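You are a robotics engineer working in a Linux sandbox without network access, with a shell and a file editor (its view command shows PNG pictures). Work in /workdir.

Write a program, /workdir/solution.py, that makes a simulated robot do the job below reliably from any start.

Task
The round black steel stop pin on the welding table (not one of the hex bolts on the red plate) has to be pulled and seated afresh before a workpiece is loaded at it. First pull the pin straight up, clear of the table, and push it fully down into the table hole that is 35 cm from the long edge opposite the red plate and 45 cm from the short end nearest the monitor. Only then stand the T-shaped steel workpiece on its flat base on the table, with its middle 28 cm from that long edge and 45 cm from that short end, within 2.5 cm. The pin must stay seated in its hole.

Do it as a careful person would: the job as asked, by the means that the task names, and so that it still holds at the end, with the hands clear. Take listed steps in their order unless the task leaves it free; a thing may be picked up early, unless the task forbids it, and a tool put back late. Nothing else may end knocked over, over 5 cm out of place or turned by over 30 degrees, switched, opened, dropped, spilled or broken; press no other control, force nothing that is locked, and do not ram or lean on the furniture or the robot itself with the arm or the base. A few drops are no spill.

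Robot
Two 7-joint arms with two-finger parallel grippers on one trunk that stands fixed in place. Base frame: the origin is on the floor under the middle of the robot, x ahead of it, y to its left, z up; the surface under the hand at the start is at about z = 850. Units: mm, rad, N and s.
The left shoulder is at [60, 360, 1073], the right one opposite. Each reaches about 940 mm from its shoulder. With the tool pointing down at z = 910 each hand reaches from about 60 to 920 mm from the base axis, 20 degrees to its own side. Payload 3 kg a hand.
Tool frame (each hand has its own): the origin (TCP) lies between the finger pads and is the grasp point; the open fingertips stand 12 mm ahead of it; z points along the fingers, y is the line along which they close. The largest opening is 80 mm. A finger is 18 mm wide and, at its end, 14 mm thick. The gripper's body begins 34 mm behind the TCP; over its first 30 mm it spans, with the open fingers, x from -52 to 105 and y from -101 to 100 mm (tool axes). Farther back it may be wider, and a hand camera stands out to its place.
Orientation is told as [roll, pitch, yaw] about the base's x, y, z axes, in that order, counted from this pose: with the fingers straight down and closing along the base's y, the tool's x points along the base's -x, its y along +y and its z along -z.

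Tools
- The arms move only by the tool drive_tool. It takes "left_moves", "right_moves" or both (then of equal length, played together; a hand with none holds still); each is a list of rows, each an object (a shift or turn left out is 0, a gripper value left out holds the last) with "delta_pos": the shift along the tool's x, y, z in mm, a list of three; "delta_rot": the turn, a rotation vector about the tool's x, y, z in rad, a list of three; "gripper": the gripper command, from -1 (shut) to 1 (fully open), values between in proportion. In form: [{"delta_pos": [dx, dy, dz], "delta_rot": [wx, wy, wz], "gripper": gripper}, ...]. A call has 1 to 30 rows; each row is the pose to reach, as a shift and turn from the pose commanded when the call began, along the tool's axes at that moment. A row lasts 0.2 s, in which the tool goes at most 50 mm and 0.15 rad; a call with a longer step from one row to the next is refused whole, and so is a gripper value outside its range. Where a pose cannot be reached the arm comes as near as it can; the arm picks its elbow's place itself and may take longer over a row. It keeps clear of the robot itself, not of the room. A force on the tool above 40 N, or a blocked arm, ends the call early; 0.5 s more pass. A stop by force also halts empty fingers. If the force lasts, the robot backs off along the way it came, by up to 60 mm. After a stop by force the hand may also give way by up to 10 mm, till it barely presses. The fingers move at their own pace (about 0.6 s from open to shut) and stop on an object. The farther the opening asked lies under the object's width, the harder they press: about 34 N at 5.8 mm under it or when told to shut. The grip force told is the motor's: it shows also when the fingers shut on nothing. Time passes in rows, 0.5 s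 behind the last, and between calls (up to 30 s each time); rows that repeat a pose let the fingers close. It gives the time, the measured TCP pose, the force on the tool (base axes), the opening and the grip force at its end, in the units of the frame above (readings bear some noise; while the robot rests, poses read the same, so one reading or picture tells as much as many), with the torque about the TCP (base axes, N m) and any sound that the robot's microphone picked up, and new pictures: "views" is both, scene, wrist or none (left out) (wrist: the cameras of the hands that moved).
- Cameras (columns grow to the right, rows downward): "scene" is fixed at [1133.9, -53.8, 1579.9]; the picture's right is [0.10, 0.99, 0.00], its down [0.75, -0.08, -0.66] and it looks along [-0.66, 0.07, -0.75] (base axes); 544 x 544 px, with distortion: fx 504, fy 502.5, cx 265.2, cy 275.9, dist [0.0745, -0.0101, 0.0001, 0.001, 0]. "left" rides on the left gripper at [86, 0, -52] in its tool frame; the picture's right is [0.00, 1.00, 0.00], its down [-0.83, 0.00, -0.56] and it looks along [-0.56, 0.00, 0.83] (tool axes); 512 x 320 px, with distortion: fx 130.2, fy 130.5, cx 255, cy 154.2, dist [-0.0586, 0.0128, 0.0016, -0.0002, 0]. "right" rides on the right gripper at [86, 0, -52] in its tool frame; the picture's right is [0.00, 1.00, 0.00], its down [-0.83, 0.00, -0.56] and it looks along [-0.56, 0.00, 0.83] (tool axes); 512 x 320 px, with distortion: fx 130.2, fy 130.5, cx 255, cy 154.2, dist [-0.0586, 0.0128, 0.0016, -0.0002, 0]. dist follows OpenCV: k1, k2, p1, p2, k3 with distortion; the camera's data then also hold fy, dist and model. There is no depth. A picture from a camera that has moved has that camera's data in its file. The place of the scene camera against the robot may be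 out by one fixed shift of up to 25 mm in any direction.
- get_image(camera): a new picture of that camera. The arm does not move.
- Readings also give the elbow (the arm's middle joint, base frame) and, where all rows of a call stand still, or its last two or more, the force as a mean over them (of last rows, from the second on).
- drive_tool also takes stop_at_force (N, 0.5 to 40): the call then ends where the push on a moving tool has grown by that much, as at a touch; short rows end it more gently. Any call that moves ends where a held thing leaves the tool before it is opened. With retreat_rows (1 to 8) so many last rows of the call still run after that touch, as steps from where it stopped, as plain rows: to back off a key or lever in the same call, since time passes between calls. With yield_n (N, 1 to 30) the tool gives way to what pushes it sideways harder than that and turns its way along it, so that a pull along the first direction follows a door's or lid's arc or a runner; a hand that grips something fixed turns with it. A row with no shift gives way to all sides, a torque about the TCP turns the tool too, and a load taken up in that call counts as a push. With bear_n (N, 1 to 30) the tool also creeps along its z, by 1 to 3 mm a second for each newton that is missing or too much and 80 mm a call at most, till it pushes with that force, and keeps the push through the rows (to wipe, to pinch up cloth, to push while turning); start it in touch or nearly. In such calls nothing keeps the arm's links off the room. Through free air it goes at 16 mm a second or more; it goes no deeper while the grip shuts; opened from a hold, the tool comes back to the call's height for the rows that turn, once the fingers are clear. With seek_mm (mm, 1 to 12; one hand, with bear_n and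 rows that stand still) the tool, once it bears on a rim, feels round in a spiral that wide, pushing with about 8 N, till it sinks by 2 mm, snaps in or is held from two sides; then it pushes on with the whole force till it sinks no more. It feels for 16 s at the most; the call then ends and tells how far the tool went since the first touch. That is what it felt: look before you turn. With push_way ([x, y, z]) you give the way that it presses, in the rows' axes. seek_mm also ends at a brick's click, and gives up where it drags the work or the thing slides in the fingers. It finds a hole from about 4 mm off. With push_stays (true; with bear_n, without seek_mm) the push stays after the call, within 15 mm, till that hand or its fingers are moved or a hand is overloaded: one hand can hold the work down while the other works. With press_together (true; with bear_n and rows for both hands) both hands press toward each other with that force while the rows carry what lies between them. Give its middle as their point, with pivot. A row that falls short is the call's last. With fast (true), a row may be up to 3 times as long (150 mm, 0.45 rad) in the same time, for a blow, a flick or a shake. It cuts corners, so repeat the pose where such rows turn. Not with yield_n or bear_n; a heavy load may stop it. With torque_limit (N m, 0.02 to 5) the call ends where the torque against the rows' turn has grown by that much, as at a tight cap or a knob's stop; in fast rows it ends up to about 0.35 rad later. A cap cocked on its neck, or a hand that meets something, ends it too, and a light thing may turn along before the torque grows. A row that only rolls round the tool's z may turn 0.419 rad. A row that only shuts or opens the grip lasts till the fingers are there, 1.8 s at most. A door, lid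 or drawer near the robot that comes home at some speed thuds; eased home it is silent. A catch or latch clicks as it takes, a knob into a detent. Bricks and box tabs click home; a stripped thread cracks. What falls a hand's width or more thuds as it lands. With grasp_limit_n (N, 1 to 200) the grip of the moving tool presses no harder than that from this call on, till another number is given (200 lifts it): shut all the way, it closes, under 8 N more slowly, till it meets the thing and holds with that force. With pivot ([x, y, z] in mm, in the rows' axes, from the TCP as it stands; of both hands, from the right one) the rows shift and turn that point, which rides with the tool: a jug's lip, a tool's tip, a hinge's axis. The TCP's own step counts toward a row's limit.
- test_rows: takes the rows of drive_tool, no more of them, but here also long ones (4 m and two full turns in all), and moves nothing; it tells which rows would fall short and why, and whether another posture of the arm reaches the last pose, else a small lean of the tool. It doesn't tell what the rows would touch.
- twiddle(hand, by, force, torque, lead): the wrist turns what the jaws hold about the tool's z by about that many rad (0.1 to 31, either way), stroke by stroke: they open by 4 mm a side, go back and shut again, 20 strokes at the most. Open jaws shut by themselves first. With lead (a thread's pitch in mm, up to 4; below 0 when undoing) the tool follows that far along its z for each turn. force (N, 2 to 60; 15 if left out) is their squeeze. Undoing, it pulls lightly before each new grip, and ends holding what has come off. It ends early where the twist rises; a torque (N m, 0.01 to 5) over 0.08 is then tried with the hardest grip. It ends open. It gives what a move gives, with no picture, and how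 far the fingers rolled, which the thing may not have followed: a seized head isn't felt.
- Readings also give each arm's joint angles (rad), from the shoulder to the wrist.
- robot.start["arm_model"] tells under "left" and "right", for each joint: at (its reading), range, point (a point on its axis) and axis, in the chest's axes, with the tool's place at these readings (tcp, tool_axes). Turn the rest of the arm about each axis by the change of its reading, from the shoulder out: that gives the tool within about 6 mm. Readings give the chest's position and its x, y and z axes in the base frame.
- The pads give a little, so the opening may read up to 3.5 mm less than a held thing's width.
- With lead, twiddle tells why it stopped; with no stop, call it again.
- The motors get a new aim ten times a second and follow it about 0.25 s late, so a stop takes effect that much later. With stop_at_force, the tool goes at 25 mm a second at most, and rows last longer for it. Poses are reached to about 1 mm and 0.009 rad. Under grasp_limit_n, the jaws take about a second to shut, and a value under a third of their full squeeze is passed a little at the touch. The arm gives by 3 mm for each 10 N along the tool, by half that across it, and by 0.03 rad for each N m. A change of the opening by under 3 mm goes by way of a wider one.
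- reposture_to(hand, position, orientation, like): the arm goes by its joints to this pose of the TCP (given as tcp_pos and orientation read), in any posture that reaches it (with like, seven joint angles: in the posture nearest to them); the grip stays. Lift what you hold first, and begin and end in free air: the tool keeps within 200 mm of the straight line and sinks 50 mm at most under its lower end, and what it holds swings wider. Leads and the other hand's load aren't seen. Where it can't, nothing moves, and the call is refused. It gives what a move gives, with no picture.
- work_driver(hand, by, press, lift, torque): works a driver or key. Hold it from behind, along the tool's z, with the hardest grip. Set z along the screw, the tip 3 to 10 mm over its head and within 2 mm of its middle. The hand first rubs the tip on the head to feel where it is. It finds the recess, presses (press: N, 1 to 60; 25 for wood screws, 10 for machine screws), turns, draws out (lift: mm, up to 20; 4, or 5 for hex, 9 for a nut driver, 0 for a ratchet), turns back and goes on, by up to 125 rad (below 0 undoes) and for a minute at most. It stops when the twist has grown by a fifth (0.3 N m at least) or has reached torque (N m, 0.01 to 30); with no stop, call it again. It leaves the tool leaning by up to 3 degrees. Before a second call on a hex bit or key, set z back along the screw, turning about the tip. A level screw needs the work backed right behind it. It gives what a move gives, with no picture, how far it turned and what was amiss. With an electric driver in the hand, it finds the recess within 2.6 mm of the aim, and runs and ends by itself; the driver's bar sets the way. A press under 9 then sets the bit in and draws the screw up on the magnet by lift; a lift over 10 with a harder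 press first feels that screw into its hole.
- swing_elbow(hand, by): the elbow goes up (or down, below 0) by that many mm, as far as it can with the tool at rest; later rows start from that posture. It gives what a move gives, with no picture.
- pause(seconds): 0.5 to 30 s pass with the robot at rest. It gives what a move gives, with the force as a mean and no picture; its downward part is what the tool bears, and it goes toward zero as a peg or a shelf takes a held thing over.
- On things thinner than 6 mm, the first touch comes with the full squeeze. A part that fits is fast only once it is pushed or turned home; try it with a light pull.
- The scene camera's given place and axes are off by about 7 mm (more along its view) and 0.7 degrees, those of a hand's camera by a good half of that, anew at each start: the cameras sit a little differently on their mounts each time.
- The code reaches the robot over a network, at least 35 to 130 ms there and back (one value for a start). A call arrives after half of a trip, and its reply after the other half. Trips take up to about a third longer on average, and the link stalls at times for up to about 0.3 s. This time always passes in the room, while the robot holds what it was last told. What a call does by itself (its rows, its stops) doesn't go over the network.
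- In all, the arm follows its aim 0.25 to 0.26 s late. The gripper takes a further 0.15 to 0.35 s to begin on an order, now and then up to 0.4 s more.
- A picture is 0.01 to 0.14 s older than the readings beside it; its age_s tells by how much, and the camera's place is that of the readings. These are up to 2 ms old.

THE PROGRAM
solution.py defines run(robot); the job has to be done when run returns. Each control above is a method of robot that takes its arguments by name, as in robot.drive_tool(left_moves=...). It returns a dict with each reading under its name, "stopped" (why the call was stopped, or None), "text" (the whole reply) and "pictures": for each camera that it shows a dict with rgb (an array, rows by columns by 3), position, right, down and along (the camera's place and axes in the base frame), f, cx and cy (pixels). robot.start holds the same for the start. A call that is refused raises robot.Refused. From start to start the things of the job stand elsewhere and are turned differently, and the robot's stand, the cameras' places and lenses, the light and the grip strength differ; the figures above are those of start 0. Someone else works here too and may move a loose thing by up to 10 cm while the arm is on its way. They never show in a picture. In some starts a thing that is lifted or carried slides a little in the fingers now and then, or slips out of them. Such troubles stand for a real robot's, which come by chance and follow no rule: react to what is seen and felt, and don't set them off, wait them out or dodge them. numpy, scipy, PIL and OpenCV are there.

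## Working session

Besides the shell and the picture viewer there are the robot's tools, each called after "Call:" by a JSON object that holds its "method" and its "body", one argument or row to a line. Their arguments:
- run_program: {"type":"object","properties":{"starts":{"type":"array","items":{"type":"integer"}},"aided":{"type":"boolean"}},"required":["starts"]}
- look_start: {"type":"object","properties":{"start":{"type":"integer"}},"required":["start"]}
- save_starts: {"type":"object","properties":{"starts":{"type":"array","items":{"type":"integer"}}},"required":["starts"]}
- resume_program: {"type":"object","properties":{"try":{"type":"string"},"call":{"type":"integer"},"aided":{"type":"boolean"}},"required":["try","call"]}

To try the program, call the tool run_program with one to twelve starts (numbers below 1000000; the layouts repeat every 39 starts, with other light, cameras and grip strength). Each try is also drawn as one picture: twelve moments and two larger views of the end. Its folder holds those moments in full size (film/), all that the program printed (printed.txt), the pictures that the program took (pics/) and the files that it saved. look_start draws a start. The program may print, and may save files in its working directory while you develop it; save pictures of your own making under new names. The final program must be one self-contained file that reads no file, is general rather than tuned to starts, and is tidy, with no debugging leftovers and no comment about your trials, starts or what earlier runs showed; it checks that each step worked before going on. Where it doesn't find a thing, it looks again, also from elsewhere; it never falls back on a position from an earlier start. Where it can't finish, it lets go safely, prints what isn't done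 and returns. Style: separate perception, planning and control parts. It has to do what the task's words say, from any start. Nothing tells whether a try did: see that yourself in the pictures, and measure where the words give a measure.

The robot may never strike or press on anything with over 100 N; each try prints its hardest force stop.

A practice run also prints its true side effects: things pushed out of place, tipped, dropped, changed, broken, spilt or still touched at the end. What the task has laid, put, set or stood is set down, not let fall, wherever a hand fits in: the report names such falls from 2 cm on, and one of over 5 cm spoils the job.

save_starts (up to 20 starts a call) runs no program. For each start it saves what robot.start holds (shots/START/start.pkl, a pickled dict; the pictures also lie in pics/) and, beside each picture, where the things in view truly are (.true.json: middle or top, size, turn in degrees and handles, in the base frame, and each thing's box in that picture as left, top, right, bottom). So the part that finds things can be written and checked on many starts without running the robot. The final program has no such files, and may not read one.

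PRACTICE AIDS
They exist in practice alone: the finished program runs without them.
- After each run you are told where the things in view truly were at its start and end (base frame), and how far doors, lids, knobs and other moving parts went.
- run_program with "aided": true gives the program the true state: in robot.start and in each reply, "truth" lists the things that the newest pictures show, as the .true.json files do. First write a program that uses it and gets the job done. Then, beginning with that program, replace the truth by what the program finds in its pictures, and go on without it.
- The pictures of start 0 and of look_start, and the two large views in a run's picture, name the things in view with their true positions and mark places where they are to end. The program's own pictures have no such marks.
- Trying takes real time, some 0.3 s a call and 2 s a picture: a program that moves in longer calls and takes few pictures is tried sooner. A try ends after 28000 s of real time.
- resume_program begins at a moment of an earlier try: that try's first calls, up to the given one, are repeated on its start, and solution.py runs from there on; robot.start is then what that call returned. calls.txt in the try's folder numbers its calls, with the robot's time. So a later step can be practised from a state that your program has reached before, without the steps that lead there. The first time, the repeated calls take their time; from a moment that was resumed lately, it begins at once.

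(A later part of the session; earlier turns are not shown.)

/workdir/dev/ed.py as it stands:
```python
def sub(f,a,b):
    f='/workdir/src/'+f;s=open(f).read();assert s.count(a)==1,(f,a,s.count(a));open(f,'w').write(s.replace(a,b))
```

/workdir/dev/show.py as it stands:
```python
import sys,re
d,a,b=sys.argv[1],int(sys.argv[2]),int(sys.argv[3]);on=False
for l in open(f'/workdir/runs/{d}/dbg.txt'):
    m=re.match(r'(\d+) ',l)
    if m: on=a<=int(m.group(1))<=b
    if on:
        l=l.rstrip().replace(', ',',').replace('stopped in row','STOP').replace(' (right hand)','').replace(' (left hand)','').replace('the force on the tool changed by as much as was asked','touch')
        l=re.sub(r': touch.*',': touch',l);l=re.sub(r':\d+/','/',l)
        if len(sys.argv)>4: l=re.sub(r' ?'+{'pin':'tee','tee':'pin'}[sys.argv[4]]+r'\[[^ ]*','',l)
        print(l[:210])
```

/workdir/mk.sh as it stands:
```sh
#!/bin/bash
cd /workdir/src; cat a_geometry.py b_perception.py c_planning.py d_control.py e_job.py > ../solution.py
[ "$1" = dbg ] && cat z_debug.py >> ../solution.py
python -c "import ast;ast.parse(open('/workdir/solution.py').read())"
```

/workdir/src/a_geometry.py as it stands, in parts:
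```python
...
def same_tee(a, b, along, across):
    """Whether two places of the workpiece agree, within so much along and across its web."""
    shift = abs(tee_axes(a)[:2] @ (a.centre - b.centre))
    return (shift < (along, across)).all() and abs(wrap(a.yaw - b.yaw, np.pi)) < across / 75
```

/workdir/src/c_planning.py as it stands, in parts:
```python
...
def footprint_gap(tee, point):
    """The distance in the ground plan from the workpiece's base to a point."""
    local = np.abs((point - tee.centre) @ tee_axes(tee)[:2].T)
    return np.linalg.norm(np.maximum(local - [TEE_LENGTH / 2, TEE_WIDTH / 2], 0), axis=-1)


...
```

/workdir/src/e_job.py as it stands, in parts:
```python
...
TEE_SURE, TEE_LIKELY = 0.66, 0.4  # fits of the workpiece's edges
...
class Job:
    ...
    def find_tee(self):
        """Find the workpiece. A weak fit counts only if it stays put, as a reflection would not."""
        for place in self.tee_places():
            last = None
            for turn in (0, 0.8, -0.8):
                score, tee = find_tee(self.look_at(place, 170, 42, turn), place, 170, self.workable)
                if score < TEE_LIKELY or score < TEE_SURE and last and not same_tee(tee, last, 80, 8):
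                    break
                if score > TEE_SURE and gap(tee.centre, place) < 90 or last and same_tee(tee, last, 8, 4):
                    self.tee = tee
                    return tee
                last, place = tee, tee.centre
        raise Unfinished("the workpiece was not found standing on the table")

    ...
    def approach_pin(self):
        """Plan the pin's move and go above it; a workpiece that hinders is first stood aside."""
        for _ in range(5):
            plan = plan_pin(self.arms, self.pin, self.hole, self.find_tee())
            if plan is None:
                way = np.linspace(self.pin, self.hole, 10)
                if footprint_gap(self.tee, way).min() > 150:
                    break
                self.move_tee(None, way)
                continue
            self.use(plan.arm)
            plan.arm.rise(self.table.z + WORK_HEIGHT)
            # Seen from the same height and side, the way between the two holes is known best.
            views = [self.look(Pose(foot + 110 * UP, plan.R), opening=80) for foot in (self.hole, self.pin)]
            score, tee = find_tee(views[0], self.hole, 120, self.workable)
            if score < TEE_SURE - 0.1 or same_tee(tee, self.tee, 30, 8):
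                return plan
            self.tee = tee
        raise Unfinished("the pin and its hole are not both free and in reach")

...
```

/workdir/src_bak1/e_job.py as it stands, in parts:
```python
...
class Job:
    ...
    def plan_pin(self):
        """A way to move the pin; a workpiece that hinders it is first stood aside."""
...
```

View /workdir/runs/024_start155/film.png

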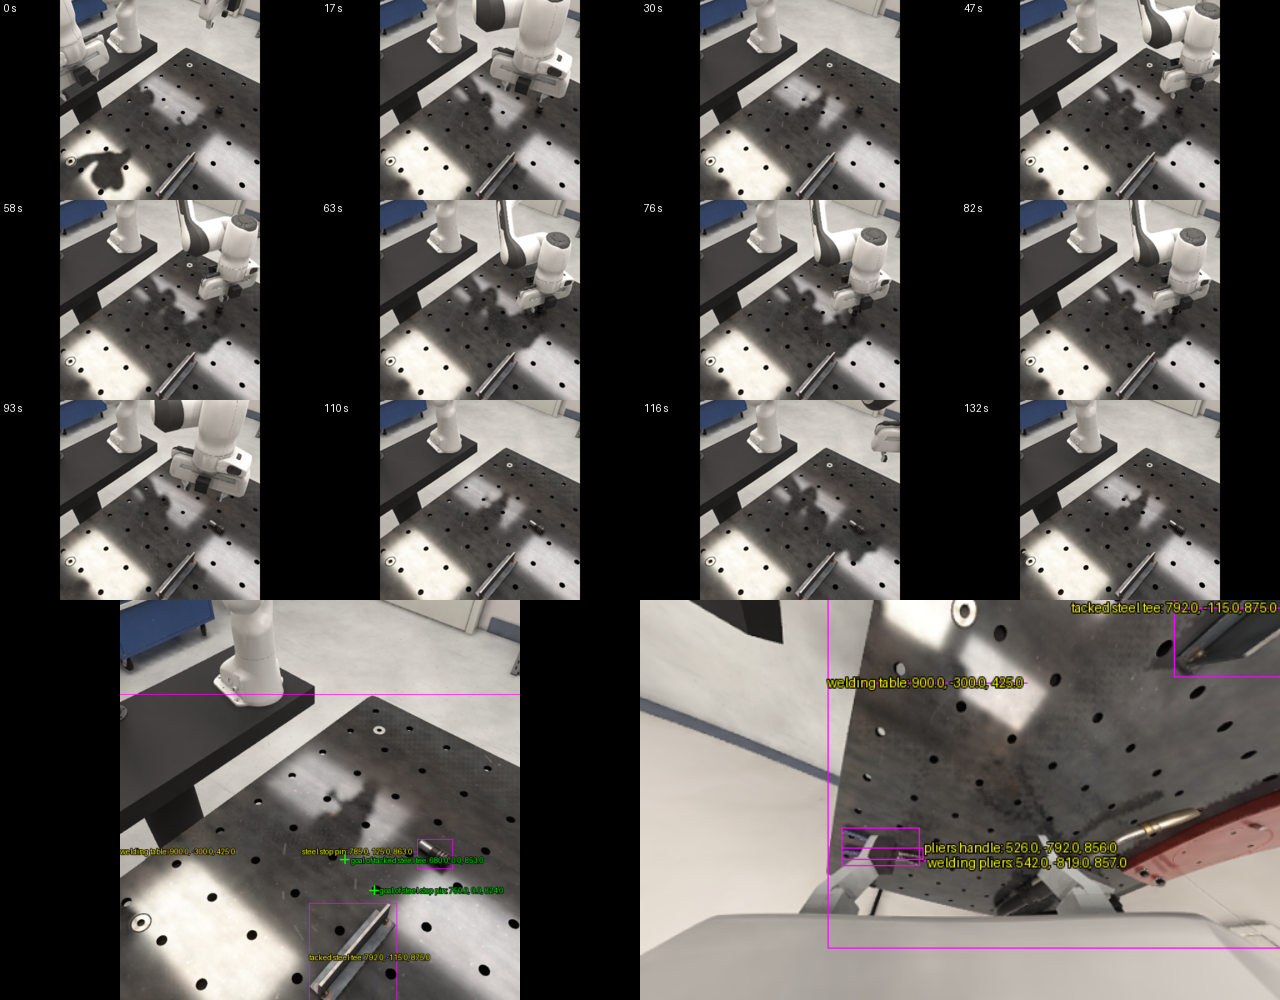

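```bash
cd /workdir && mv inject.json dev/inject_carry.json && ./mk.sh dbg && cat > dev/s.sh <<'E'
python /workdir/dev/summ.py $1 | sed 's/touch@//g; s/:move_pin\/seat\/carry//g; s/:seat\/carry/P/g; s/:place_tee\/move_tee/T/g; s/ push 0//; s/the held thing left the tool; the comman/LEFT/'
E
chmod +x dev/s.sh
```

```text
(no output)
```

Call:
{"method": "run_program", "body": {
  "starts": [168,169,170,171,172,173,174,175,176,177,178,179],
  "aided": true
}}

```text
start 168: the program ran to its end; ended at 127 s after 34 calls; force stops 0; side effects: none; picture: runs/026_start168/film.png
truly, at the start (base frame, mm): steel stop pin middle [800.0, 250.0, 855.0], turned 180.0 degrees; fifth row seventh column table hole top [800.0, 50.0, 824.0], turned 180.0 degrees; tacked steel tee middle [747.0, -125.0, 875.0], turned 180.0 degrees; welding table middle [950.0, -250.0, 425.0], turned 180.0 degrees
truly, at the end (base frame, mm): steel stop pin middle [800.0, 250.0, 855.0], turned 180.0 degrees; fifth row seventh column table hole top [800.0, 50.0, 824.0], turned 180.0 degrees; tacked steel tee middle [747.0, -125.0, 875.0], turned 180.0 degrees; welding table middle [950.0, -250.0, 425.0], turned 180.0 degrees
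Stopped: the pin and its hole are not both free and in reach. Not done: seat the pin in it

start 169: the program ran to its end; ended at 180 s after 60 calls; force stops 0; side effects: none; picture: runs/026_start169/film.png
truly, at the start (base frame, mm): steel stop pin middle [750.0, 250.0, 855.0], turned 180.0 degrees; fifth row seventh column table hole top [750.0, 50.0, 824.0], turned 180.0 degrees; tacked steel tee middle [936.0, -131.0, 875.0], turned 180.0 degrees; welding table middle [900.0, -250.0, 425.0], turned 180.0 degrees
truly, at the end (base frame, mm): steel stop pin middle [750.0, 50.0, 855.0], turned -179.0 degrees; fifth row seventh column table hole top [750.0, 50.0, 824.0], turned 180.0 degrees; tacked steel tee middle [681.0, 48.0, 875.0], turned 180.0 degrees; welding table middle [900.0, -250.0, 425.0], turned 180.0 degrees
ok

start 170: the program ran to its end; ended at 159 s after 55 calls; force stops 0; side effects: none; picture: runs/026_start170/film.png
truly, at the start (base frame, mm): steel stop pin middle [750.0, 300.0, 855.0], turned -180.0 degrees; fifth row seventh column table hole top [750.0, 100.0, 824.0], turned -180.0 degrees; tacked steel tee middle [863.0, 13.0, 875.0], turned -180.0 degrees; welding table middle [900.0, -200.0, 425.0], turned -180.0 degrees
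truly, at the end (base frame, mm): steel stop pin middle [750.0, 100.0, 855.0], turned -179.0 degrees; fifth row seventh column table hole top [750.0, 100.0, 824.0], turned -180.0 degrees; tacked steel tee middle [680.0, 98.0, 875.0], turned -180.0 degrees; welding table middle [900.0, -200.0, 425.0], turned -180.0 degrees
truly, parts that move: pliers handle turns from 24 (shut) to 0 (open) degrees: -0 at the start, -0 to -0 on the way, -0 at the end
ok

start 171: the program ran to its end; ended at 344 s after 122 calls; force stops 0; side effects: none; picture: runs/026_start171/film.png
truly, at the start (base frame, mm): steel stop pin middle [800.0, 250.0, 855.0], turned 180.0 degrees; fifth row seventh column table hole top [800.0, 50.0, 824.0], turned 180.0 degrees; tacked steel tee middle [880.0, 44.0, 875.0], turned 180.0 degrees; welding table middle [950.0, -250.0, 425.0], turned 180.0 degrees
truly, at the end (base frame, mm): steel stop pin middle [800.0, 50.0, 855.0], turned -179.0 degrees; fifth row seventh column table hole top [800.0, 50.0, 824.0], turned 180.0 degrees; tacked steel tee middle [731.0, 51.0, 875.0], turned -180.0 degrees; welding table middle [950.0, -250.0, 425.0], turned 180.0 degrees
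ok

start 172: the program ran to its end; ended at 220 s after 73 calls; force stops 0; side effects: none; picture: runs/026_start172/film.png
truly, at the start (base frame, mm): steel stop pin middle [800.0, 250.0, 855.0], turned -180.0 degrees; fifth row seventh column table hole top [800.0, 50.0, 824.0], turned -180.0 degrees; tacked steel tee middle [929.0, -88.0, 875.0], turned -180.0 degrees; welding table middle [950.0, -250.0, 425.0], turned -180.0 degrees
truly, at the end (base frame, mm): steel stop pin middle [800.0, 50.0, 855.0], turned -179.0 degrees; fifth row seventh column table hole top [800.0, 50.0, 824.0], turned -180.0 degrees; tacked steel tee middle [730.0, 49.0, 875.0], turned 180.0 degrees; welding table middle [950.0, -250.0, 425.0], turned -180.0 degrees
ok

start 173: the program ran to its end; ended at 243 s after 85 calls; force stops 0; side effects: none; picture: runs/026_start173/film.png
truly, at the start (base frame, mm): steel stop pin middle [750.0, 300.0, 855.0], turned -180.0 degrees; fifth row seventh column table hole top [750.0, 100.0, 824.0], turned -180.0 degrees; tacked steel tee middle [729.0, -195.0, 875.0], turned -180.0 degrees; welding table middle [900.0, -200.0, 425.0], turned -180.0 degrees
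truly, at the end (base frame, mm): steel stop pin middle [750.0, 100.0, 855.0], turned 180.0 degrees; fifth row seventh column table hole top [750.0, 100.0, 824.0], turned -180.0 degrees; tacked steel tee middle [680.0, 101.0, 875.0], turned -180.0 degrees; welding table middle [900.0, -200.0, 425.0], turned -180.0 degrees; pliers handle middle [526.0, -601.0, 856.0], turned to -0.0 degrees (shut 24.0, open 0.0); welding pliers middle [542.0, -628.0, 857.0], turned -173.0 degrees
truly, parts that move: pliers handle turns from 24 (shut) to 0 (open) degrees: -0 at the start, -0 to -0 on the way, -0 at the end
ok

start 174: the program ran to its end; ended at 184 s after 63 calls; force stops 0; side effects: none; picture: runs/026_start174/film.png
truly, at the start (base frame, mm): steel stop pin middle [800.0, 200.0, 855.0], turned 180.0 degrees; fifth row seventh column table hole top [800.0, 0.0, 824.0], turned 180.0 degrees; tacked steel tee middle [713.0, -273.0, 875.0], turned 180.0 degrees; welding table middle [950.0, -300.0, 425.0], turned 180.0 degrees
truly, at the end (base frame, mm): steel stop pin middle [800.0, 0.0, 855.0], turned -180.0 degrees; fifth row seventh column table hole top [800.0, 0.0, 824.0], turned 180.0 degrees; tacked steel tee middle [729.0, 0.0, 875.0], turned -180.0 degrees; welding table middle [950.0, -300.0, 425.0], turned 180.0 degrees
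ok

start 175: the program ran to its end; ended at 180 s after 58 calls; force stops 0; side effects: none; picture: runs/026_start175/film.png
truly, at the start (base frame, mm): steel stop pin middle [750.0, 300.0, 855.0], turned 10.0 degrees; fifth row seventh column table hole top [750.0, 0.0, 824.0], turned 180.0 degrees; tacked steel tee middle [790.0, -8.0, 875.0], turned 180.0 degrees; welding table middle [900.0, -300.0, 425.0], turned 180.0 degrees
truly, at the end (base frame, mm): steel stop pin middle [750.0, 0.0, 855.0], turned 12.0 degrees; fifth row seventh column table hole top [750.0, 0.0, 824.0], turned 180.0 degrees; tacked steel tee middle [679.0, 2.0, 875.0], turned -180.0 degrees; welding table middle [900.0, -300.0, 425.0], turned 180.0 degrees
ok

start 176: the program ran to its end; ended at 176 s after 59 calls; force stops 0; side effects: none; picture: runs/026_start176/film.png
truly, at the start (base frame, mm): steel stop pin middle [750.0, 250.0, 855.0], turned 180.0 degrees; fifth row seventh column table hole top [750.0, 50.0, 824.0], turned 180.0 degrees; tacked steel tee middle [816.0, -207.0, 875.0], turned 180.0 degrees; welding table middle [900.0, -250.0, 425.0], turned 180.0 degrees
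truly, at the end (base frame, mm): steel stop pin middle [750.0, 50.0, 855.0], turned -180.0 degrees; fifth row seventh column table hole top [750.0, 50.0, 824.0], turned 180.0 degrees; tacked steel tee middle [680.0, 49.0, 875.0], turned 180.0 degrees; welding table middle [900.0, -250.0, 425.0], turned 180.0 degrees
truly, parts that move: pliers handle turns from 24 (shut) to 0 (open) degrees: -0 at the start, -0 to -0 on the way, -0 at the end
ok

start 177: the program ran to its end; ended at 237 s after 84 calls; force stops 0; side effects: none; picture: runs/026_start177/film.png
truly, at the start (base frame, mm): steel stop pin middle [750.0, 300.0, 855.0], turned 169.0 degrees; fifth row seventh column table hole top [750.0, 0.0, 824.0], turned 180.0 degrees; tacked steel tee middle [808.0, -175.0, 875.0], turned 180.0 degrees; welding table middle [900.0, -300.0, 425.0], turned 180.0 degrees
truly, at the end (base frame, mm): steel stop pin middle [750.0, 0.0, 855.0], turned 170.0 degrees; fifth row seventh column table hole top [750.0, 0.0, 824.0], turned 180.0 degrees; tacked steel tee middle [681.0, -1.0, 875.0], turned 180.0 degrees; welding table middle [900.0, -300.0, 425.0], turned 180.0 degrees
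ok

start 178: the program ran to its end; ended at 343 s after 105 calls; force stops 0; side effects: none; picture: runs/026_start178/film.png
truly, at the start (base frame, mm): steel stop pin middle [750.0, 300.0, 855.0], turned -180.0 degrees; fifth row seventh column table hole top [750.0, 100.0, 824.0], turned -180.0 degrees; tacked steel tee middle [794.0, -13.0, 875.0], turned -180.0 degrees; welding table middle [900.0, -200.0, 425.0], turned -180.0 degrees
truly, at the end (base frame, mm): steel stop pin middle [750.0, 100.0, 855.0], turned -179.0 degrees; fifth row seventh column table hole top [750.0, 100.0, 824.0], turned -180.0 degrees; tacked steel tee middle [681.0, 100.0, 875.0], turned 180.0 degrees; welding table middle [900.0, -200.0, 425.0], turned -180.0 degrees
ok

start 179: the program ran to its end; ended at 177 s after 60 calls; force stops 0; side effects: none; picture: runs/026_start179/film.png
truly, at the start (base frame, mm): steel stop pin middle [750.0, 250.0, 855.0], turned 180.0 degrees; fifth row seventh column table hole top [750.0, 50.0, 824.0], turned 180.0 degrees; tacked steel tee middle [692.0, -242.0, 875.0], turned 180.0 degrees; welding table middle [900.0, -250.0, 425.0], turned 180.0 degrees
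truly, at the end (base frame, mm): steel stop pin middle [750.0, 50.0, 855.0], turned -179.0 degrees; fifth row seventh column table hole top [750.0, 50.0, 824.0], turned 180.0 degrees; tacked steel tee middle [680.0, 49.0, 875.0], turned 180.0 degrees; welding table middle [900.0, -250.0, 425.0], turned 180.0 degrees
ok
```

```bash
cd /workdir && dev/s.sh 026
```

```text
168 fr 3 pin 0.34,0.21 hook 0 top  tee .80,.81,.63,.85,.63,.83,.63,.72,.62,.84,.63
169 fr 3 pin 0.37,0.42 hook 1 top 898.3,898.3 tee .92,.81,.41,.80,.83,.81,.94
170 fr 3 pin 0.42,0.42 hook 1 top 898.3,898.2 tee .93,.77,.45,.77,.84,.84
171 fr 3 pin 0.35,0.42 hook 1 top 899.0,899.1 tee .96,.75,.68,.75,.89,.71,.89,.78,.90,.79,.89,.80,.89,.84,.92,.86,.86,.82 STOP@52:LEFT 61T 82T 94T 106T
172 fr 3 pin 0.44,0.42 hook 1 top 898.8,898.5 tee .91,.71,.42,.83,.80,.88,.84,.96
173 fr 3 pin 0.5,0.21 hook 0 top 898.3,898.3 tee .85,.84,.43,.86,.87,.87,.83,.93,.86,.93,.84,.83 56T 68T
174 fr 3 pin 0.53,0.21 hook 1 top 899.5,899.4 tee .83,.81,.36,.81,.88,.92
175 fr 3 pin 0.37,0.42 hook 1 top 898.5,898.7 tee .92,.80,.79,.80,.81,.94
176 fr 3 pin 0.5,0.21 hook 1 top 898.1,898.3 tee .80,.80,.39,.85,.81,.94
177 fr 3 pin 0.37,0.42 hook 1 top 898.2,898.4 tee .95,.81,.41,.84,.84,.84,.82,.83,.85,.90 67T
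178 fr 3 pin 0.23,0.36 hook 1 top 899.2,899.0 tee .83,.72,.60,.71,.65,.62,.82,.84,.83,.87,.82,.88,.81,.90,.80,.85,.87 55T 66T 77T 88T
179 fr 3 pin 0.35,0.21 hook 1 top 898.0,898.2 tee .92,.82,.45,.84,.87,.95
```

```bash
cd /workdir && python dev/show.py 026_start168 1 34 tee | cut -c1-150; python dev/show.py 026_start171 48 56 tee | cut -c1-170; ls runs/026_start168/pics | tr '\n' ' '; cat dev/sheet.py
```

```text
1 r survey/use/travel 3.4 [421.4,-399.5,1181.6] [0.0,-0.002,0.003] F [-0.6,-0.4,-0.3] w 0.0 22.3 | tee[747,-125,875],180.0,0 |
2 l survey/look/travel 5.6 [450.4,181.6,1273.0] [0.0,-0.003,-0.431] F [-0.3,-0.3,0.4] w 80.0 0.1 | tee[747,-125,875],180.0,0 |
   # find_frame False
3 l survey/look/travel 8.9 [451.2,181.6,1272.6] [0.0,-1.1,-0.433] F [-0.4,0.4,0.2] w 80.0 0.1 | tee[747,-125,875],180.0,0 |
   # find_frame False
4 l survey/look/travel 12.3 [451.6,180.9,1272.7] [0.01,-1.101,0.064] F [-0.1,-0.2,-0.1] w 80.0 0.0 | tee[747,-125,875],180.0,0 |
   # find_frame True
5 l look_at/look/travel 17.6 [771.2,106.5,1070.3] [0.002,-0.004,-1.192] F [-0.1,0.4,0.2] w 80.0 0.1 | tee[747,-125,875],180.0,0 |
   # pin_evidence [0.34 0.03 0.03] [801.9 250.8 851.3]
6 l look_at/look/travel 22.1 [722.2,190.2,1011.2] [0.0,0.0,0.655] F [0.1,0.1,0.1] w 80.0 0.2 | tee[747,-125,875],180.0,0 |
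   # pin_evidence [0.21] [801.1 250.5 851.1]
   # find_tee 0.80 [ 738.5 -142.   851.1] 89.0
7 l look_at/use/travel 31.5 [420.5,400.1,1183.0] [-0.002,-0.004,0.0] F [0.1,-0.5,0.1] w 80.0 0.0 | tee[747,-125,875],180.0,0 |
8 r look_at/look/travel 35.2 [697.9,-156.3,1024.3] [0.0,0.005,0.307] F [0.4,0.2,-0.2] w 80.0 0.0 | tee[747,-125,875],180.0,0 |
   # find_tee 0.81 [ 748.5 -125.5  851.1] 90.5
9 r approach_pin/use/travel 40.3 [419.8,-399.4,1179.2] [0.005,-0.003,0.007] F [0.7,0.6,-0.3] w 80.0 0.1 | tee[747,-125,875],180.0,0 |
10 l approach_pin/look/travel 44.1 [801.1,49.8,960.2] [0.0,-0.103,0.124] F [0.7,0.4,0.2] w 80.0 0.0 | tee[747,-125,875],180.0,0 |
11 l approach_pin/look/travel 46.7 [800.5,250.2,959.9] [0.0,-0.103,0.122] F [-0.2,0.4,0.2] w 80.0 0.0 | tee[747,-125,875],180.0,0 |
   # find_tee 0.63 [747.7 -78.4 851.4] 91.0
12 l use/rise/travel 49.0 [799.6,250.6,980.4] [-0.001,-0.103,0.124] F [-0.4,0.4,0.3] w 80.0 0.1 | tee[747,-125,875],180.0,0 |
13 l look_at/use/travel 52.5 [418.6,397.9,1184.1] [0.0,-0.004,0.007] F [-0.7,0.0,0.3] w 80.0 0.1 | tee[747,-125,875],180.0,0 |
14 r look_at/look/travel 55.7 [709.3,-96.6,1020.1] [0.0,0.004,0.379] F [0.5,0.6,0.2] w 80.0 0.0 | tee[747,-125,875],180.0,0 |
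   # find_tee 0.85 [ 748.7 -124.4  851.4] 89.5
15 r approach_pin/use/travel 60.7 [423.2,-401.0,1183.2] [-0.002,-0.007,0.005] F [0.3,-0.3,-0.6] w 80.0 0.1 | tee[747,-125,875],180.0,0 |
16 l approach_pin/look/travel 65.3 [800.9,49.8,960.3] [-0.004,-0.105,0.124] F [0.1,0.0,-0.2] w 80.0 0.0 | tee[747,-125,875],180.0,0 |
17 l approach_pin/look/travel 68.0 [800.9,251.1,961.8] [0.002,-0.101,0.131] F [0.4,-0.1,0.2] w 80.0 0.1 | tee[747,-125,875],180.0,0 |
   # find_tee 0.63 [747.6 -78.3 851.5] 91.0
18 l use/rise/travel 70.7 [800.8,251.3,979.5] [0.002,-0.101,0.131] F [0.5,0.5,-0.6] w 80.0 0.0 | tee[747,-125,875],180.0,0 |
19 l look_at/use/travel 73.4 [420.2,398.8,1185.2] [0.002,-0.005,0.005] F [1.5,0.3,-1.0] w 80.0 0.1 | tee[747,-125,875],180.0,0 |
20 r look_at/look/travel 76.7 [707.1,-94.5,1020.9] [-0.002,0.002,0.389] F [0.4,0.6,-0.1] w 80.0 0.1 | tee[747,-125,875],180.0,0 |
   # find_tee 0.83 [ 747.6 -124.3  851.5] 89.0
21 r approach_pin/use/travel 83.3 [421.6,-399.8,1181.9] [0.0,0.0,-0.002] F [-0.3,0.2,0.1] w 80.0 0.0 | tee[747,-125,875],180.0,0 |
22 l approach_pin/look/travel 87.1 [797.8,50.8,957.5] [0.007,-0.096,0.122] F [0.3,-0.1,-0.2] w 80.0 0.1 | tee[747,-125,875],180.0,0 |
23 l approach_pin/look/travel 89.7 [799.8,250.3,959.8] [-0.002,-0.11,0.128] F [0.1,0.2,-0.1] w 80.0 0.1 | tee[747,-125,875],180.0,0 |
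   # find_tee 0.63 [747.4 -43.3 851.5] 90.5
24 l look_at/rise/travel 92.0 [799.8,250.7,981.2] [-0.002,-0.11,0.129] F [0.5,1.6,-0.4] w 80.0 0.0 | tee[747,-125,875],180.0,0 |
25 l look_at/look/travel 94.6 [712.7,-23.0,1023.2] [-0.005,0.002,-0.527] F [-0.1,-0.2,-0.0] w 80.0 0.1 | tee[747,-125,875],180.0,0 |
   # find_tee 0.72 [ 748.4 -123.3  851.5] 90.0
26 l approach_pin/look/travel 99.7 [800.9,51.1,962.1] [0.0,-0.105,0.127] F [0.6,0.1,-0.2] w 80.0 0.0 | tee[747,-125,875],180.0,0 |
27 l approach_pin/look/travel 102.4 [801.1,252.0,961.4] [0.002,-0.105,0.127] F [-0.3,0.3,-0.2] w 80.0 0.0 | tee[747,-125,875],180.0,0 |
   # find_tee 0.62 [747.7 -78.3 851.4] 91.0
28 l use/rise/travel 104.8 [801.1,251.1,980.4] [0.0,-0.105,0.127] F [-0.5,0.2,0.8] w 80.0 0.0 | tee[747,-125,875],180.0,0 |
29 l look_at/use/travel 107.8 [419.9,399.0,1182.5] [0.0,-0.009,-0.002] F [0.3,-0.1,-0.3] w 80.0 0.1 | tee[747,-125,875],180.0,0 |
30 r look_at/look/travel 111.8 [706.0,-93.4,1022.0] [0.003,0.003,0.389] F [0.2,0.4,0.0] w 80.0 0.0 | tee[747,-125,875],180.0,0 |
   # find_tee 0.84 [ 747.7 -124.3  851.4] 89.5
31 r approach_pin/use/travel 117.2 [420.8,-399.8,1179.7] [0.009,-0.005,0.0] F [0.3,-0.3,-0.3] w 80.0 0.0 | tee[747,-125,875],180.0,0 |
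32 l approach_pin/look/travel 121.8 [800.6,49.9,961.2] [0.0,-0.103,0.124] F [0.4,0.3,0.2] w 80.0 0.0 | tee[747,-125,875],180.0,0 |
33 l approach_pin/look/travel 124.6 [800.5,251.3,962.3] [0.0,-0.103,0.124] F [0.3,0.2,0.1] w 80.0 0.0 | tee[747,-125,875],180.0,0 |
   # find_tee 0.63 [747.7 -78.3 851.4] 91.0
34 l let_go/rise/travel 127.2 [800.7,251.0,980.3] [-0.002,-0.103,0.126] F [-0.4,-0.3,-0.8] w 80.0 0.1 | tee[747,-125,875],180.0,0 |
   # RESULT Stopped: the pin and its hole are not both free and in reach. Not done: seat the pin in its hole; stand the workpiece in its place.
48 l lift_tee/settle/travel 139.4 [860.4,65.1,950.8] [0.37,-0.131,-1.62] F [-0.8,-0.3,-0.9] w 43.8 0.1 | tee[880,44,875],180.0,0 |
49 l move_tee/lift_tee/feel 143.0 [881.5,57.9,895.4] [0.372,-0.131,-1.62] F [0.5,0.1,0.0] w 43.8 0.2 | tee[880,44,875],180.0,0 |
50 l move_tee/lift_tee/grip 144.6 [880.6,57.3,900.0] [0.366,-0.132,-1.619] F [-2.8,0.2,4.5] w 5.7 32.5 | tee[888,43,880],-180.0,20 |
51 l place_tee/move_tee/lift_tee 147.1 [863.3,57.0,917.7] [0.368,-0.127,-1.62] F [0.0,-0.4,-6.5] w 5.7 32.3 | tee[871,43,898],-180.0,21 |
52 l run/place_tee/move_tee 153.3 [881.4,185.7,920.1] [0.204,-0.138,-1.595] F [-0.1,0.7,0.4] w 0.0 25.9 | tee[886,151,875],-179.0,0 | STOP 28: the held thing left the too
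53 l place_tee/move_tee/set_down_tee 154.7 [881.4,185.7,919.8] [0.204,-0.138,-1.595] F [0.1,0.1,-0.1] w 0.0 25.6 | tee[886,151,875],-179.0,0 |
54 l set_down_tee/rise/travel 155.8 [880.8,184.6,980.2] [0.204,-0.138,-1.595] F [0.5,0.1,-0.5] w 0.0 25.7 | tee[886,151,875],-179.0,0 |
55 l look_at/look/travel 159.4 [811.3,201.4,1020.8] [-0.002,0.003,-0.21] F [-0.1,0.2,-0.2] w 79.7 0.1 | tee[886,151,875],-179.0,0 |
   # find_tee 0.71 [887.4 161.5 851. ] 91.5
   # plan_tee left roll 15 off 0 open 70 firm True
56 l hover_over_tee/look/travel 165.9 [872.4,162.0,941.4] [0.262,-0.004,-1.543] F [0.5,0.1,-0.3] w 69.8 0.0 | tee[886,151,875],-179.0,0 |
   # find_tee 0.89 [887.6 151.  851. ] 91.0
000_left.json 000_left.png 000_right.json 000_right.png 000_scene.json 000_scene.png 002_left.json 002_left.png 004_left.json 004_left.png 005_left.json 005_left.png 007_left.json 007_left.png 009_left.json 009_left.png 012_right.json 012_right.png 015_left.json 015_left.png 016_left.json 016_left.png 021_right.json 021_right.png 024_left.json 024_left.png 025_left.json 025_left.png 030_right.json 030_right.png 033_left.json 033_left.png 034_left.json 034_left.png 037_left.json 037_left.png 038_left.json 038_left.png 040_left.json 040_left.png 044_right.json 044_right.png 047_left.json 047_left.png 048_left.json 048_left.png import sys,cv2,numpy as np,glob
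d=sys.argv[1];names=sys.argv[2].split(',');cols=int(sys.argv[3]) if len(sys.argv)>3 else 3;sc=float(sys.argv[4]) if len(sys.argv)>4 else 1.2
ims=[]
for n in names:
    for f in sorted(glob.glob(f'{d}/pics/{n}*.png')):
        im=cv2.imread(f);im=(255*(im/255.)**0.7).astype(np.uint8)
        if im.shape[0]!=320: im=cv2.copyMakeBorder(cv2.resize(im,(320,320),interpolation=cv2.INTER_AREA),0,0,96,96,0)
        im=cv2.resize(im,None,fx=sc,fy=sc,interpolation=cv2.INTER_CUBIC)
        cv2.putText(im,f.split('/')[-1],(5,im.shape[0]-10),0,.6,(0,200,0),2);ims.append(im)
while len(ims)%cols: ims.append(ims[0]*0)
cv2.imwrite('/workdir/pics/s.png',np.vstack([np.hstack(ims[i:i+cols]) for i in range(0,len(ims),cols)]))
```

```bash
cd /workdir/dev && python - <<'E'
from ed import sub
J='e_job.py'
sub(J,'''        for _ in range(5):
            plan = plan_pin(self.arms, self.pin, self.hole, self.find_tee())
            if plan is None:
                way = np.linspace(self.pin, self.hole, 10)
                if footprint_gap(self.tee, way).min() > 150:
                    break
''','''        last = None
        for _ in range(8):
            tee = self.find_tee()
            plan = plan_pin(self.arms, self.pin, self.hole, tee)
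            if plan is None:
                way = np.linspace(self.pin, self.hole, 10)
                if footprint_gap(tee, way).min() > 150:
                    break
''')
sub(J,'''            score, tee = find_tee(views[0], self.hole, 120, self.workable)
            if score < TEE_SURE - 0.1 or same_tee(tee, self.tee, 30, 8):
                return plan
            self.tee = tee
''','''            score, seen = find_tee(views[0], self.hole, 120, self.workable)
            moved = score > TEE_SURE - 0.1 and not same_tee(seen, tee, 30, 8)
            if not moved or last and same_tee(tee, last, 30, 8):
                return plan
            last, self.tee = tee, seen
''')
E
cd .. && ./mk.sh dbg
```

```text
(no output)
```

Call:
{"method": "run_program", "body": {
  "starts": [168,180,181,182,183,184,185,186,187,188,189,190],
  "aided": true
}}

```text
start 168: the program ran to its end; ended at 248 s after 79 calls; force stops 0; side effects: none; picture: runs/027_start168/film.png
truly, at the start (base frame, mm): steel stop pin middle [800.0, 250.0, 855.0], turned 180.0 degrees; fifth row seventh column table hole top [800.0, 50.0, 824.0], turned 180.0 degrees; tacked steel tee middle [747.0, -125.0, 875.0], turned 180.0 degrees; welding table middle [950.0, -250.0, 425.0], turned 180.0 degrees
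truly, at the end (base frame, mm): steel stop pin middle [800.0, 50.0, 855.0], turned 180.0 degrees; fifth row seventh column table hole top [800.0, 50.0, 824.0], turned 180.0 degrees; tacked steel tee middle [731.0, 49.0, 875.0], turned 180.0 degrees; welding table middle [950.0, -250.0, 425.0], turned 180.0 degrees
ok

start 180: the program ran to its end; ended at 184 s after 61 calls; force stops 0; side effects: none; picture: runs/027_start180/film.png
truly, at the start (base frame, mm): steel stop pin middle [750.0, 250.0, 855.0], turned -180.0 degrees; fifth row seventh column table hole top [750.0, 50.0, 824.0], turned -180.0 degrees; tacked steel tee middle [805.0, -95.0, 875.0], turned -180.0 degrees; welding table middle [900.0, -250.0, 425.0], turned -180.0 degrees
truly, at the end (base frame, mm): steel stop pin middle [750.0, 50.0, 855.0], turned 180.0 degrees; fifth row seventh column table hole top [750.0, 50.0, 824.0], turned -180.0 degrees; tacked steel tee middle [678.0, 50.0, 875.0], turned -180.0 degrees; welding table middle [900.0, -250.0, 425.0], turned -180.0 degrees
ok

start 181: the program ran to its end; ended at 225 s after 76 calls; force stops 0; side effects: none; picture: runs/027_start181/film.png
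truly, at the start (base frame, mm): steel stop pin middle [750.0, 200.0, 855.0], turned 180.0 degrees; fifth row seventh column table hole top [750.0, 0.0, 824.0], turned 180.0 degrees; tacked steel tee middle [748.0, -173.0, 875.0], turned 180.0 degrees; welding table middle [900.0, -300.0, 425.0], turned 180.0 degrees
truly, at the end (base frame, mm): steel stop pin middle [750.0, 0.0, 855.0], turned 180.0 degrees; fifth row seventh column table hole top [750.0, 0.0, 824.0], turned 180.0 degrees; tacked steel tee middle [680.0, 0.0, 875.0], turned 180.0 degrees; welding table middle [900.0, -300.0, 425.0], turned 180.0 degrees
ok

start 182: the program ran to its end; ended at 183 s after 60 calls; force stops 0; side effects: none; picture: runs/027_start182/film.png
truly, at the start (base frame, mm): steel stop pin middle [750.0, 250.0, 855.0], turned 180.0 degrees; fifth row seventh column table hole top [750.0, 50.0, 824.0], turned 180.0 degrees; tacked steel tee middle [724.0, -258.0, 875.0], turned 180.0 degrees; welding table middle [900.0, -250.0, 425.0], turned 180.0 degrees
truly, at the end (base frame, mm): steel stop pin middle [750.0, 50.0, 855.0], turned 180.0 degrees; fifth row seventh column table hole top [750.0, 50.0, 824.0], turned 180.0 degrees; tacked steel tee middle [681.0, 49.0, 875.0], turned -180.0 degrees; welding table middle [900.0, -250.0, 425.0], turned 180.0 degrees
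ok

start 183: the program ran to its end; ended at 168 s after 56 calls; force stops 0; side effects: none; picture: runs/027_start183/film.png
truly, at the start (base frame, mm): steel stop pin middle [750.0, 300.0, 855.0], turned 180.0 degrees; fifth row seventh column table hole top [750.0, 100.0, 824.0], turned 180.0 degrees; tacked steel tee middle [848.0, 34.0, 875.0], turned 180.0 degrees; welding table middle [900.0, -200.0, 425.0], turned 180.0 degrees
truly, at the end (base frame, mm): steel stop pin middle [750.0, 100.0, 855.0], turned -179.0 degrees; fifth row seventh column table hole top [750.0, 100.0, 824.0], turned 180.0 degrees; tacked steel tee middle [680.0, 98.0, 875.0], turned -180.0 degrees; welding table middle [900.0, -200.0, 425.0], turned 180.0 degrees
ok

start 184: the program ran to its end; ended at 177 s after 59 calls; force stops 0; side effects: none; picture: runs/027_start184/film.png
truly, at the start (base frame, mm): steel stop pin middle [750.0, 200.0, 855.0], turned -180.0 degrees; fifth row seventh column table hole top [750.0, 0.0, 824.0], turned -180.0 degrees; tacked steel tee middle [741.0, -179.0, 875.0], turned -180.0 degrees; welding table middle [900.0, -300.0, 425.0], turned -180.0 degrees
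truly, at the end (base frame, mm): steel stop pin middle [750.0, 0.0, 855.0], turned 180.0 degrees; fifth row seventh column table hole top [750.0, 0.0, 824.0], turned -180.0 degrees; tacked steel tee middle [680.0, 0.0, 875.0], turned 180.0 degrees; welding table middle [900.0, -300.0, 425.0], turned -180.0 degrees
ok

start 185: the program ran to its end; ended at 335 s after 115 calls; force stops 0; side effects: none; picture: runs/027_start185/film.png
truly, at the start (base frame, mm): steel stop pin middle [566.0, -71.0, 855.0], turned -135.0 degrees; fifth row seventh column table hole top [707.0, -212.0, 824.0], turned -135.0 degrees; tacked steel tee middle [939.0, -83.0, 875.0], turned -135.0 degrees; welding table middle [1025.0, -318.0, 425.0], turned -135.0 degrees
truly, at the end (base frame, mm): steel stop pin middle [707.0, -212.0, 855.0], turned -130.0 degrees; fifth row seventh column table hole top [707.0, -212.0, 824.0], turned -135.0 degrees; tacked steel tee middle [659.0, -264.0, 875.0], turned -135.0 degrees; welding table middle [1025.0, -318.0, 425.0], turned -135.0 degrees
ok

start 186: the program ran to its end; ended at 237 s after 80 calls; force stops 0; side effects: none; picture: runs/027_start186/film.png
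truly, at the start (base frame, mm): steel stop pin middle [750.0, 150.0, 855.0], turned 180.0 degrees; fifth row seventh column table hole top [750.0, -50.0, 824.0], turned 180.0 degrees; tacked steel tee middle [869.0, -239.0, 875.0], turned 180.0 degrees; welding table middle [900.0, -350.0, 425.0], turned 180.0 degrees
truly, at the end (base frame, mm): steel stop pin middle [750.0, -50.0, 855.0], turned 180.0 degrees; fifth row seventh column table hole top [750.0, -50.0, 824.0], turned 180.0 degrees; tacked steel tee middle [681.0, -49.0, 875.0], turned 180.0 degrees; welding table middle [900.0, -350.0, 425.0], turned 180.0 degrees
ok

start 187: the program ran to its end; ended at 182 s after 60 calls; force stops 0; side effects: none; picture: runs/027_start187/film.png
truly, at the start (base frame, mm): steel stop pin middle [750.0, 300.0, 855.0], turned -180.0 degrees; fifth row seventh column table hole top [750.0, 100.0, 824.0], turned -180.0 degrees; tacked steel tee middle [708.0, -169.0, 875.0], turned -180.0 degrees; welding table middle [900.0, -200.0, 425.0], turned -180.0 degrees
truly, at the end (base frame, mm): steel stop pin middle [750.0, 100.0, 855.0], turned -180.0 degrees; fifth row seventh column table hole top [750.0, 100.0, 824.0], turned -180.0 degrees; tacked steel tee middle [680.0, 99.0, 875.0], turned -180.0 degrees; welding table middle [900.0, -200.0, 425.0], turned -180.0 degrees; pliers handle middle [526.0, -645.0, 856.0], turned to -0.0 degrees (shut 24.0, open 0.0); welding pliers middle [542.0, -672.0, 857.0], turned -173.0 degrees
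truly, parts that move: pliers handle turns from 24 (shut) to 0 (open) degrees: -0 at the start, -0 to -0 on the way, -0 at the end
ok

start 188: the program ran to its end; ended at 211 s after 69 calls; force stops 0; side effects: none; picture: runs/027_start188/film.png
truly, at the start (base frame, mm): steel stop pin middle [750.0, 300.0, 855.0], turned 180.0 degrees; fifth row seventh column table hole top [750.0, 100.0, 824.0], turned 180.0 degrees; tacked steel tee middle [889.0, -70.0, 875.0], turned 180.0 degrees; welding table middle [900.0, -200.0, 425.0], turned 180.0 degrees; sooty gas nozzle middle [1054.0, -252.0, 883.0], turned -93.0 degrees
truly, at the end (base frame, mm): steel stop pin middle [750.0, 100.0, 855.0], turned -180.0 degrees; fifth row seventh column table hole top [750.0, 100.0, 824.0], turned 180.0 degrees; tacked steel tee middle [681.0, 100.0, 875.0], turned -180.0 degrees; welding table middle [900.0, -200.0, 425.0], turned 180.0 degrees; pliers handle middle [525.0, -648.0, 856.0], turned to -0.0 degrees (shut 24.0, open 0.0); welding pliers middle [541.0, -675.0, 857.0], turned -173.0 degrees
truly, parts that move: pliers handle turns from 24 (shut) to 0 (open) degrees: -0 at the start, -0 to -0 on the way, -0 at the end
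ok

start 189: the program ran to its end; ended at 184 s after 59 calls; force stops 0; side effects: none; picture: runs/027_start189/film.png
truly, at the start (base frame, mm): steel stop pin middle [800.0, 250.0, 855.0], turned 180.0 degrees; fifth row seventh column table hole top [800.0, 50.0, 824.0], turned 180.0 degrees; tacked steel tee middle [850.0, -12.0, 875.0], turned 180.0 degrees; welding table middle [950.0, -250.0, 425.0], turned 180.0 degrees
truly, at the end (base frame, mm): steel stop pin middle [800.0, 50.0, 855.0], turned -179.0 degrees; fifth row seventh column table hole top [800.0, 50.0, 824.0], turned 180.0 degrees; tacked steel tee middle [730.0, 48.0, 875.0], turned -180.0 degrees; welding table middle [950.0, -250.0, 425.0], turned 180.0 degrees
truly, parts that move: pliers handle turns from 24 (shut) to 0 (open) degrees: -0 at the start, -0 to -0 on the way, -0 at the end
ok

start 190: the program ran to its end; ended at 190 s after 64 calls; force stops 0; side effects: none; picture: runs/027_start190/film.png
truly, at the start (base frame, mm): steel stop pin middle [750.0, 300.0, 855.0], turned 180.0 degrees; fifth row seventh column table hole top [750.0, 100.0, 824.0], turned 180.0 degrees; tacked steel tee middle [772.0, -206.0, 875.0], turned 180.0 degrees; welding table middle [900.0, -200.0, 425.0], turned 180.0 degrees
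truly, at the end (base frame, mm): steel stop pin middle [750.0, 100.0, 855.0], turned -179.0 degrees; fifth row seventh column table hole top [750.0, 100.0, 824.0], turned 180.0 degrees; tacked steel tee middle [679.0, 98.0, 875.0], turned 180.0 degrees; welding table middle [900.0, -200.0, 425.0], turned 180.0 degrees
ok
```

```bash
cd /workdir && dev/s.sh 027
```

```text
168 fr 3 pin 0.38,0.42 hook 1 top 899.0,899.1 tee .79,.83,.62,.84,.60,.82,.48,.72,.94,.90,.81,.82,.92 62T
180 fr 3 pin 0.38,0.21 hook 1 top 898.3,898.0 tee .96,.82,.40,.83,.82,.96
181 fr 3 pin 0.49,0.42 hook 1 top 898.2,898.2 tee .91,.80,.55,.83,.47,.89,.95,.83,.90,.86,.84 58T
182 fr 3 pin 0.41,0.4 hook 1 top 898.2,898.4 tee .94,.84,.38,.86,.86,.97
183 fr 3 pin 0.39,0.42 hook 1 top 898.1,898.3 tee .96,.72,.45,.72,.84,.83
184 fr 3 pin 0.52,0.42 hook 1 top 898.3,898.2 tee .83,.85,.44,.85,.81,.94
185 fr 8 pin 0.27,0.42 hook 1 top 898.3,898.1 tee .99,.74,.41,.75,.76,.89,.90,.85,.91,.86,.91,.86,.90,.88 27P pinslide@27:9 76T
186 fr 3 pin 0.4,0.42 hook 1 top 898.5,898.6 tee .96,.81,.39,.81,.78,.88,.88,.85,.86
187 fr 3 pin 0.42,0.21 hook 1 top 898.2,897.9 tee .88,.79,.41,.81,.84,.84
188 fr 3 pin 0.41,0.42 hook 1 top 898.3,898.1 tee .97,.73,.38,.73,.92,.80,.95,.86
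189 fr 3 pin 0.37,0.42 hook 1 top 899.2,899.0 tee .76,.75,.66,.74,.87,.93
190 fr 3 pin 0.39,0.33 hook 1 top 898.3,898.4 tee .91,.85,.39,.87,.78,.86
```

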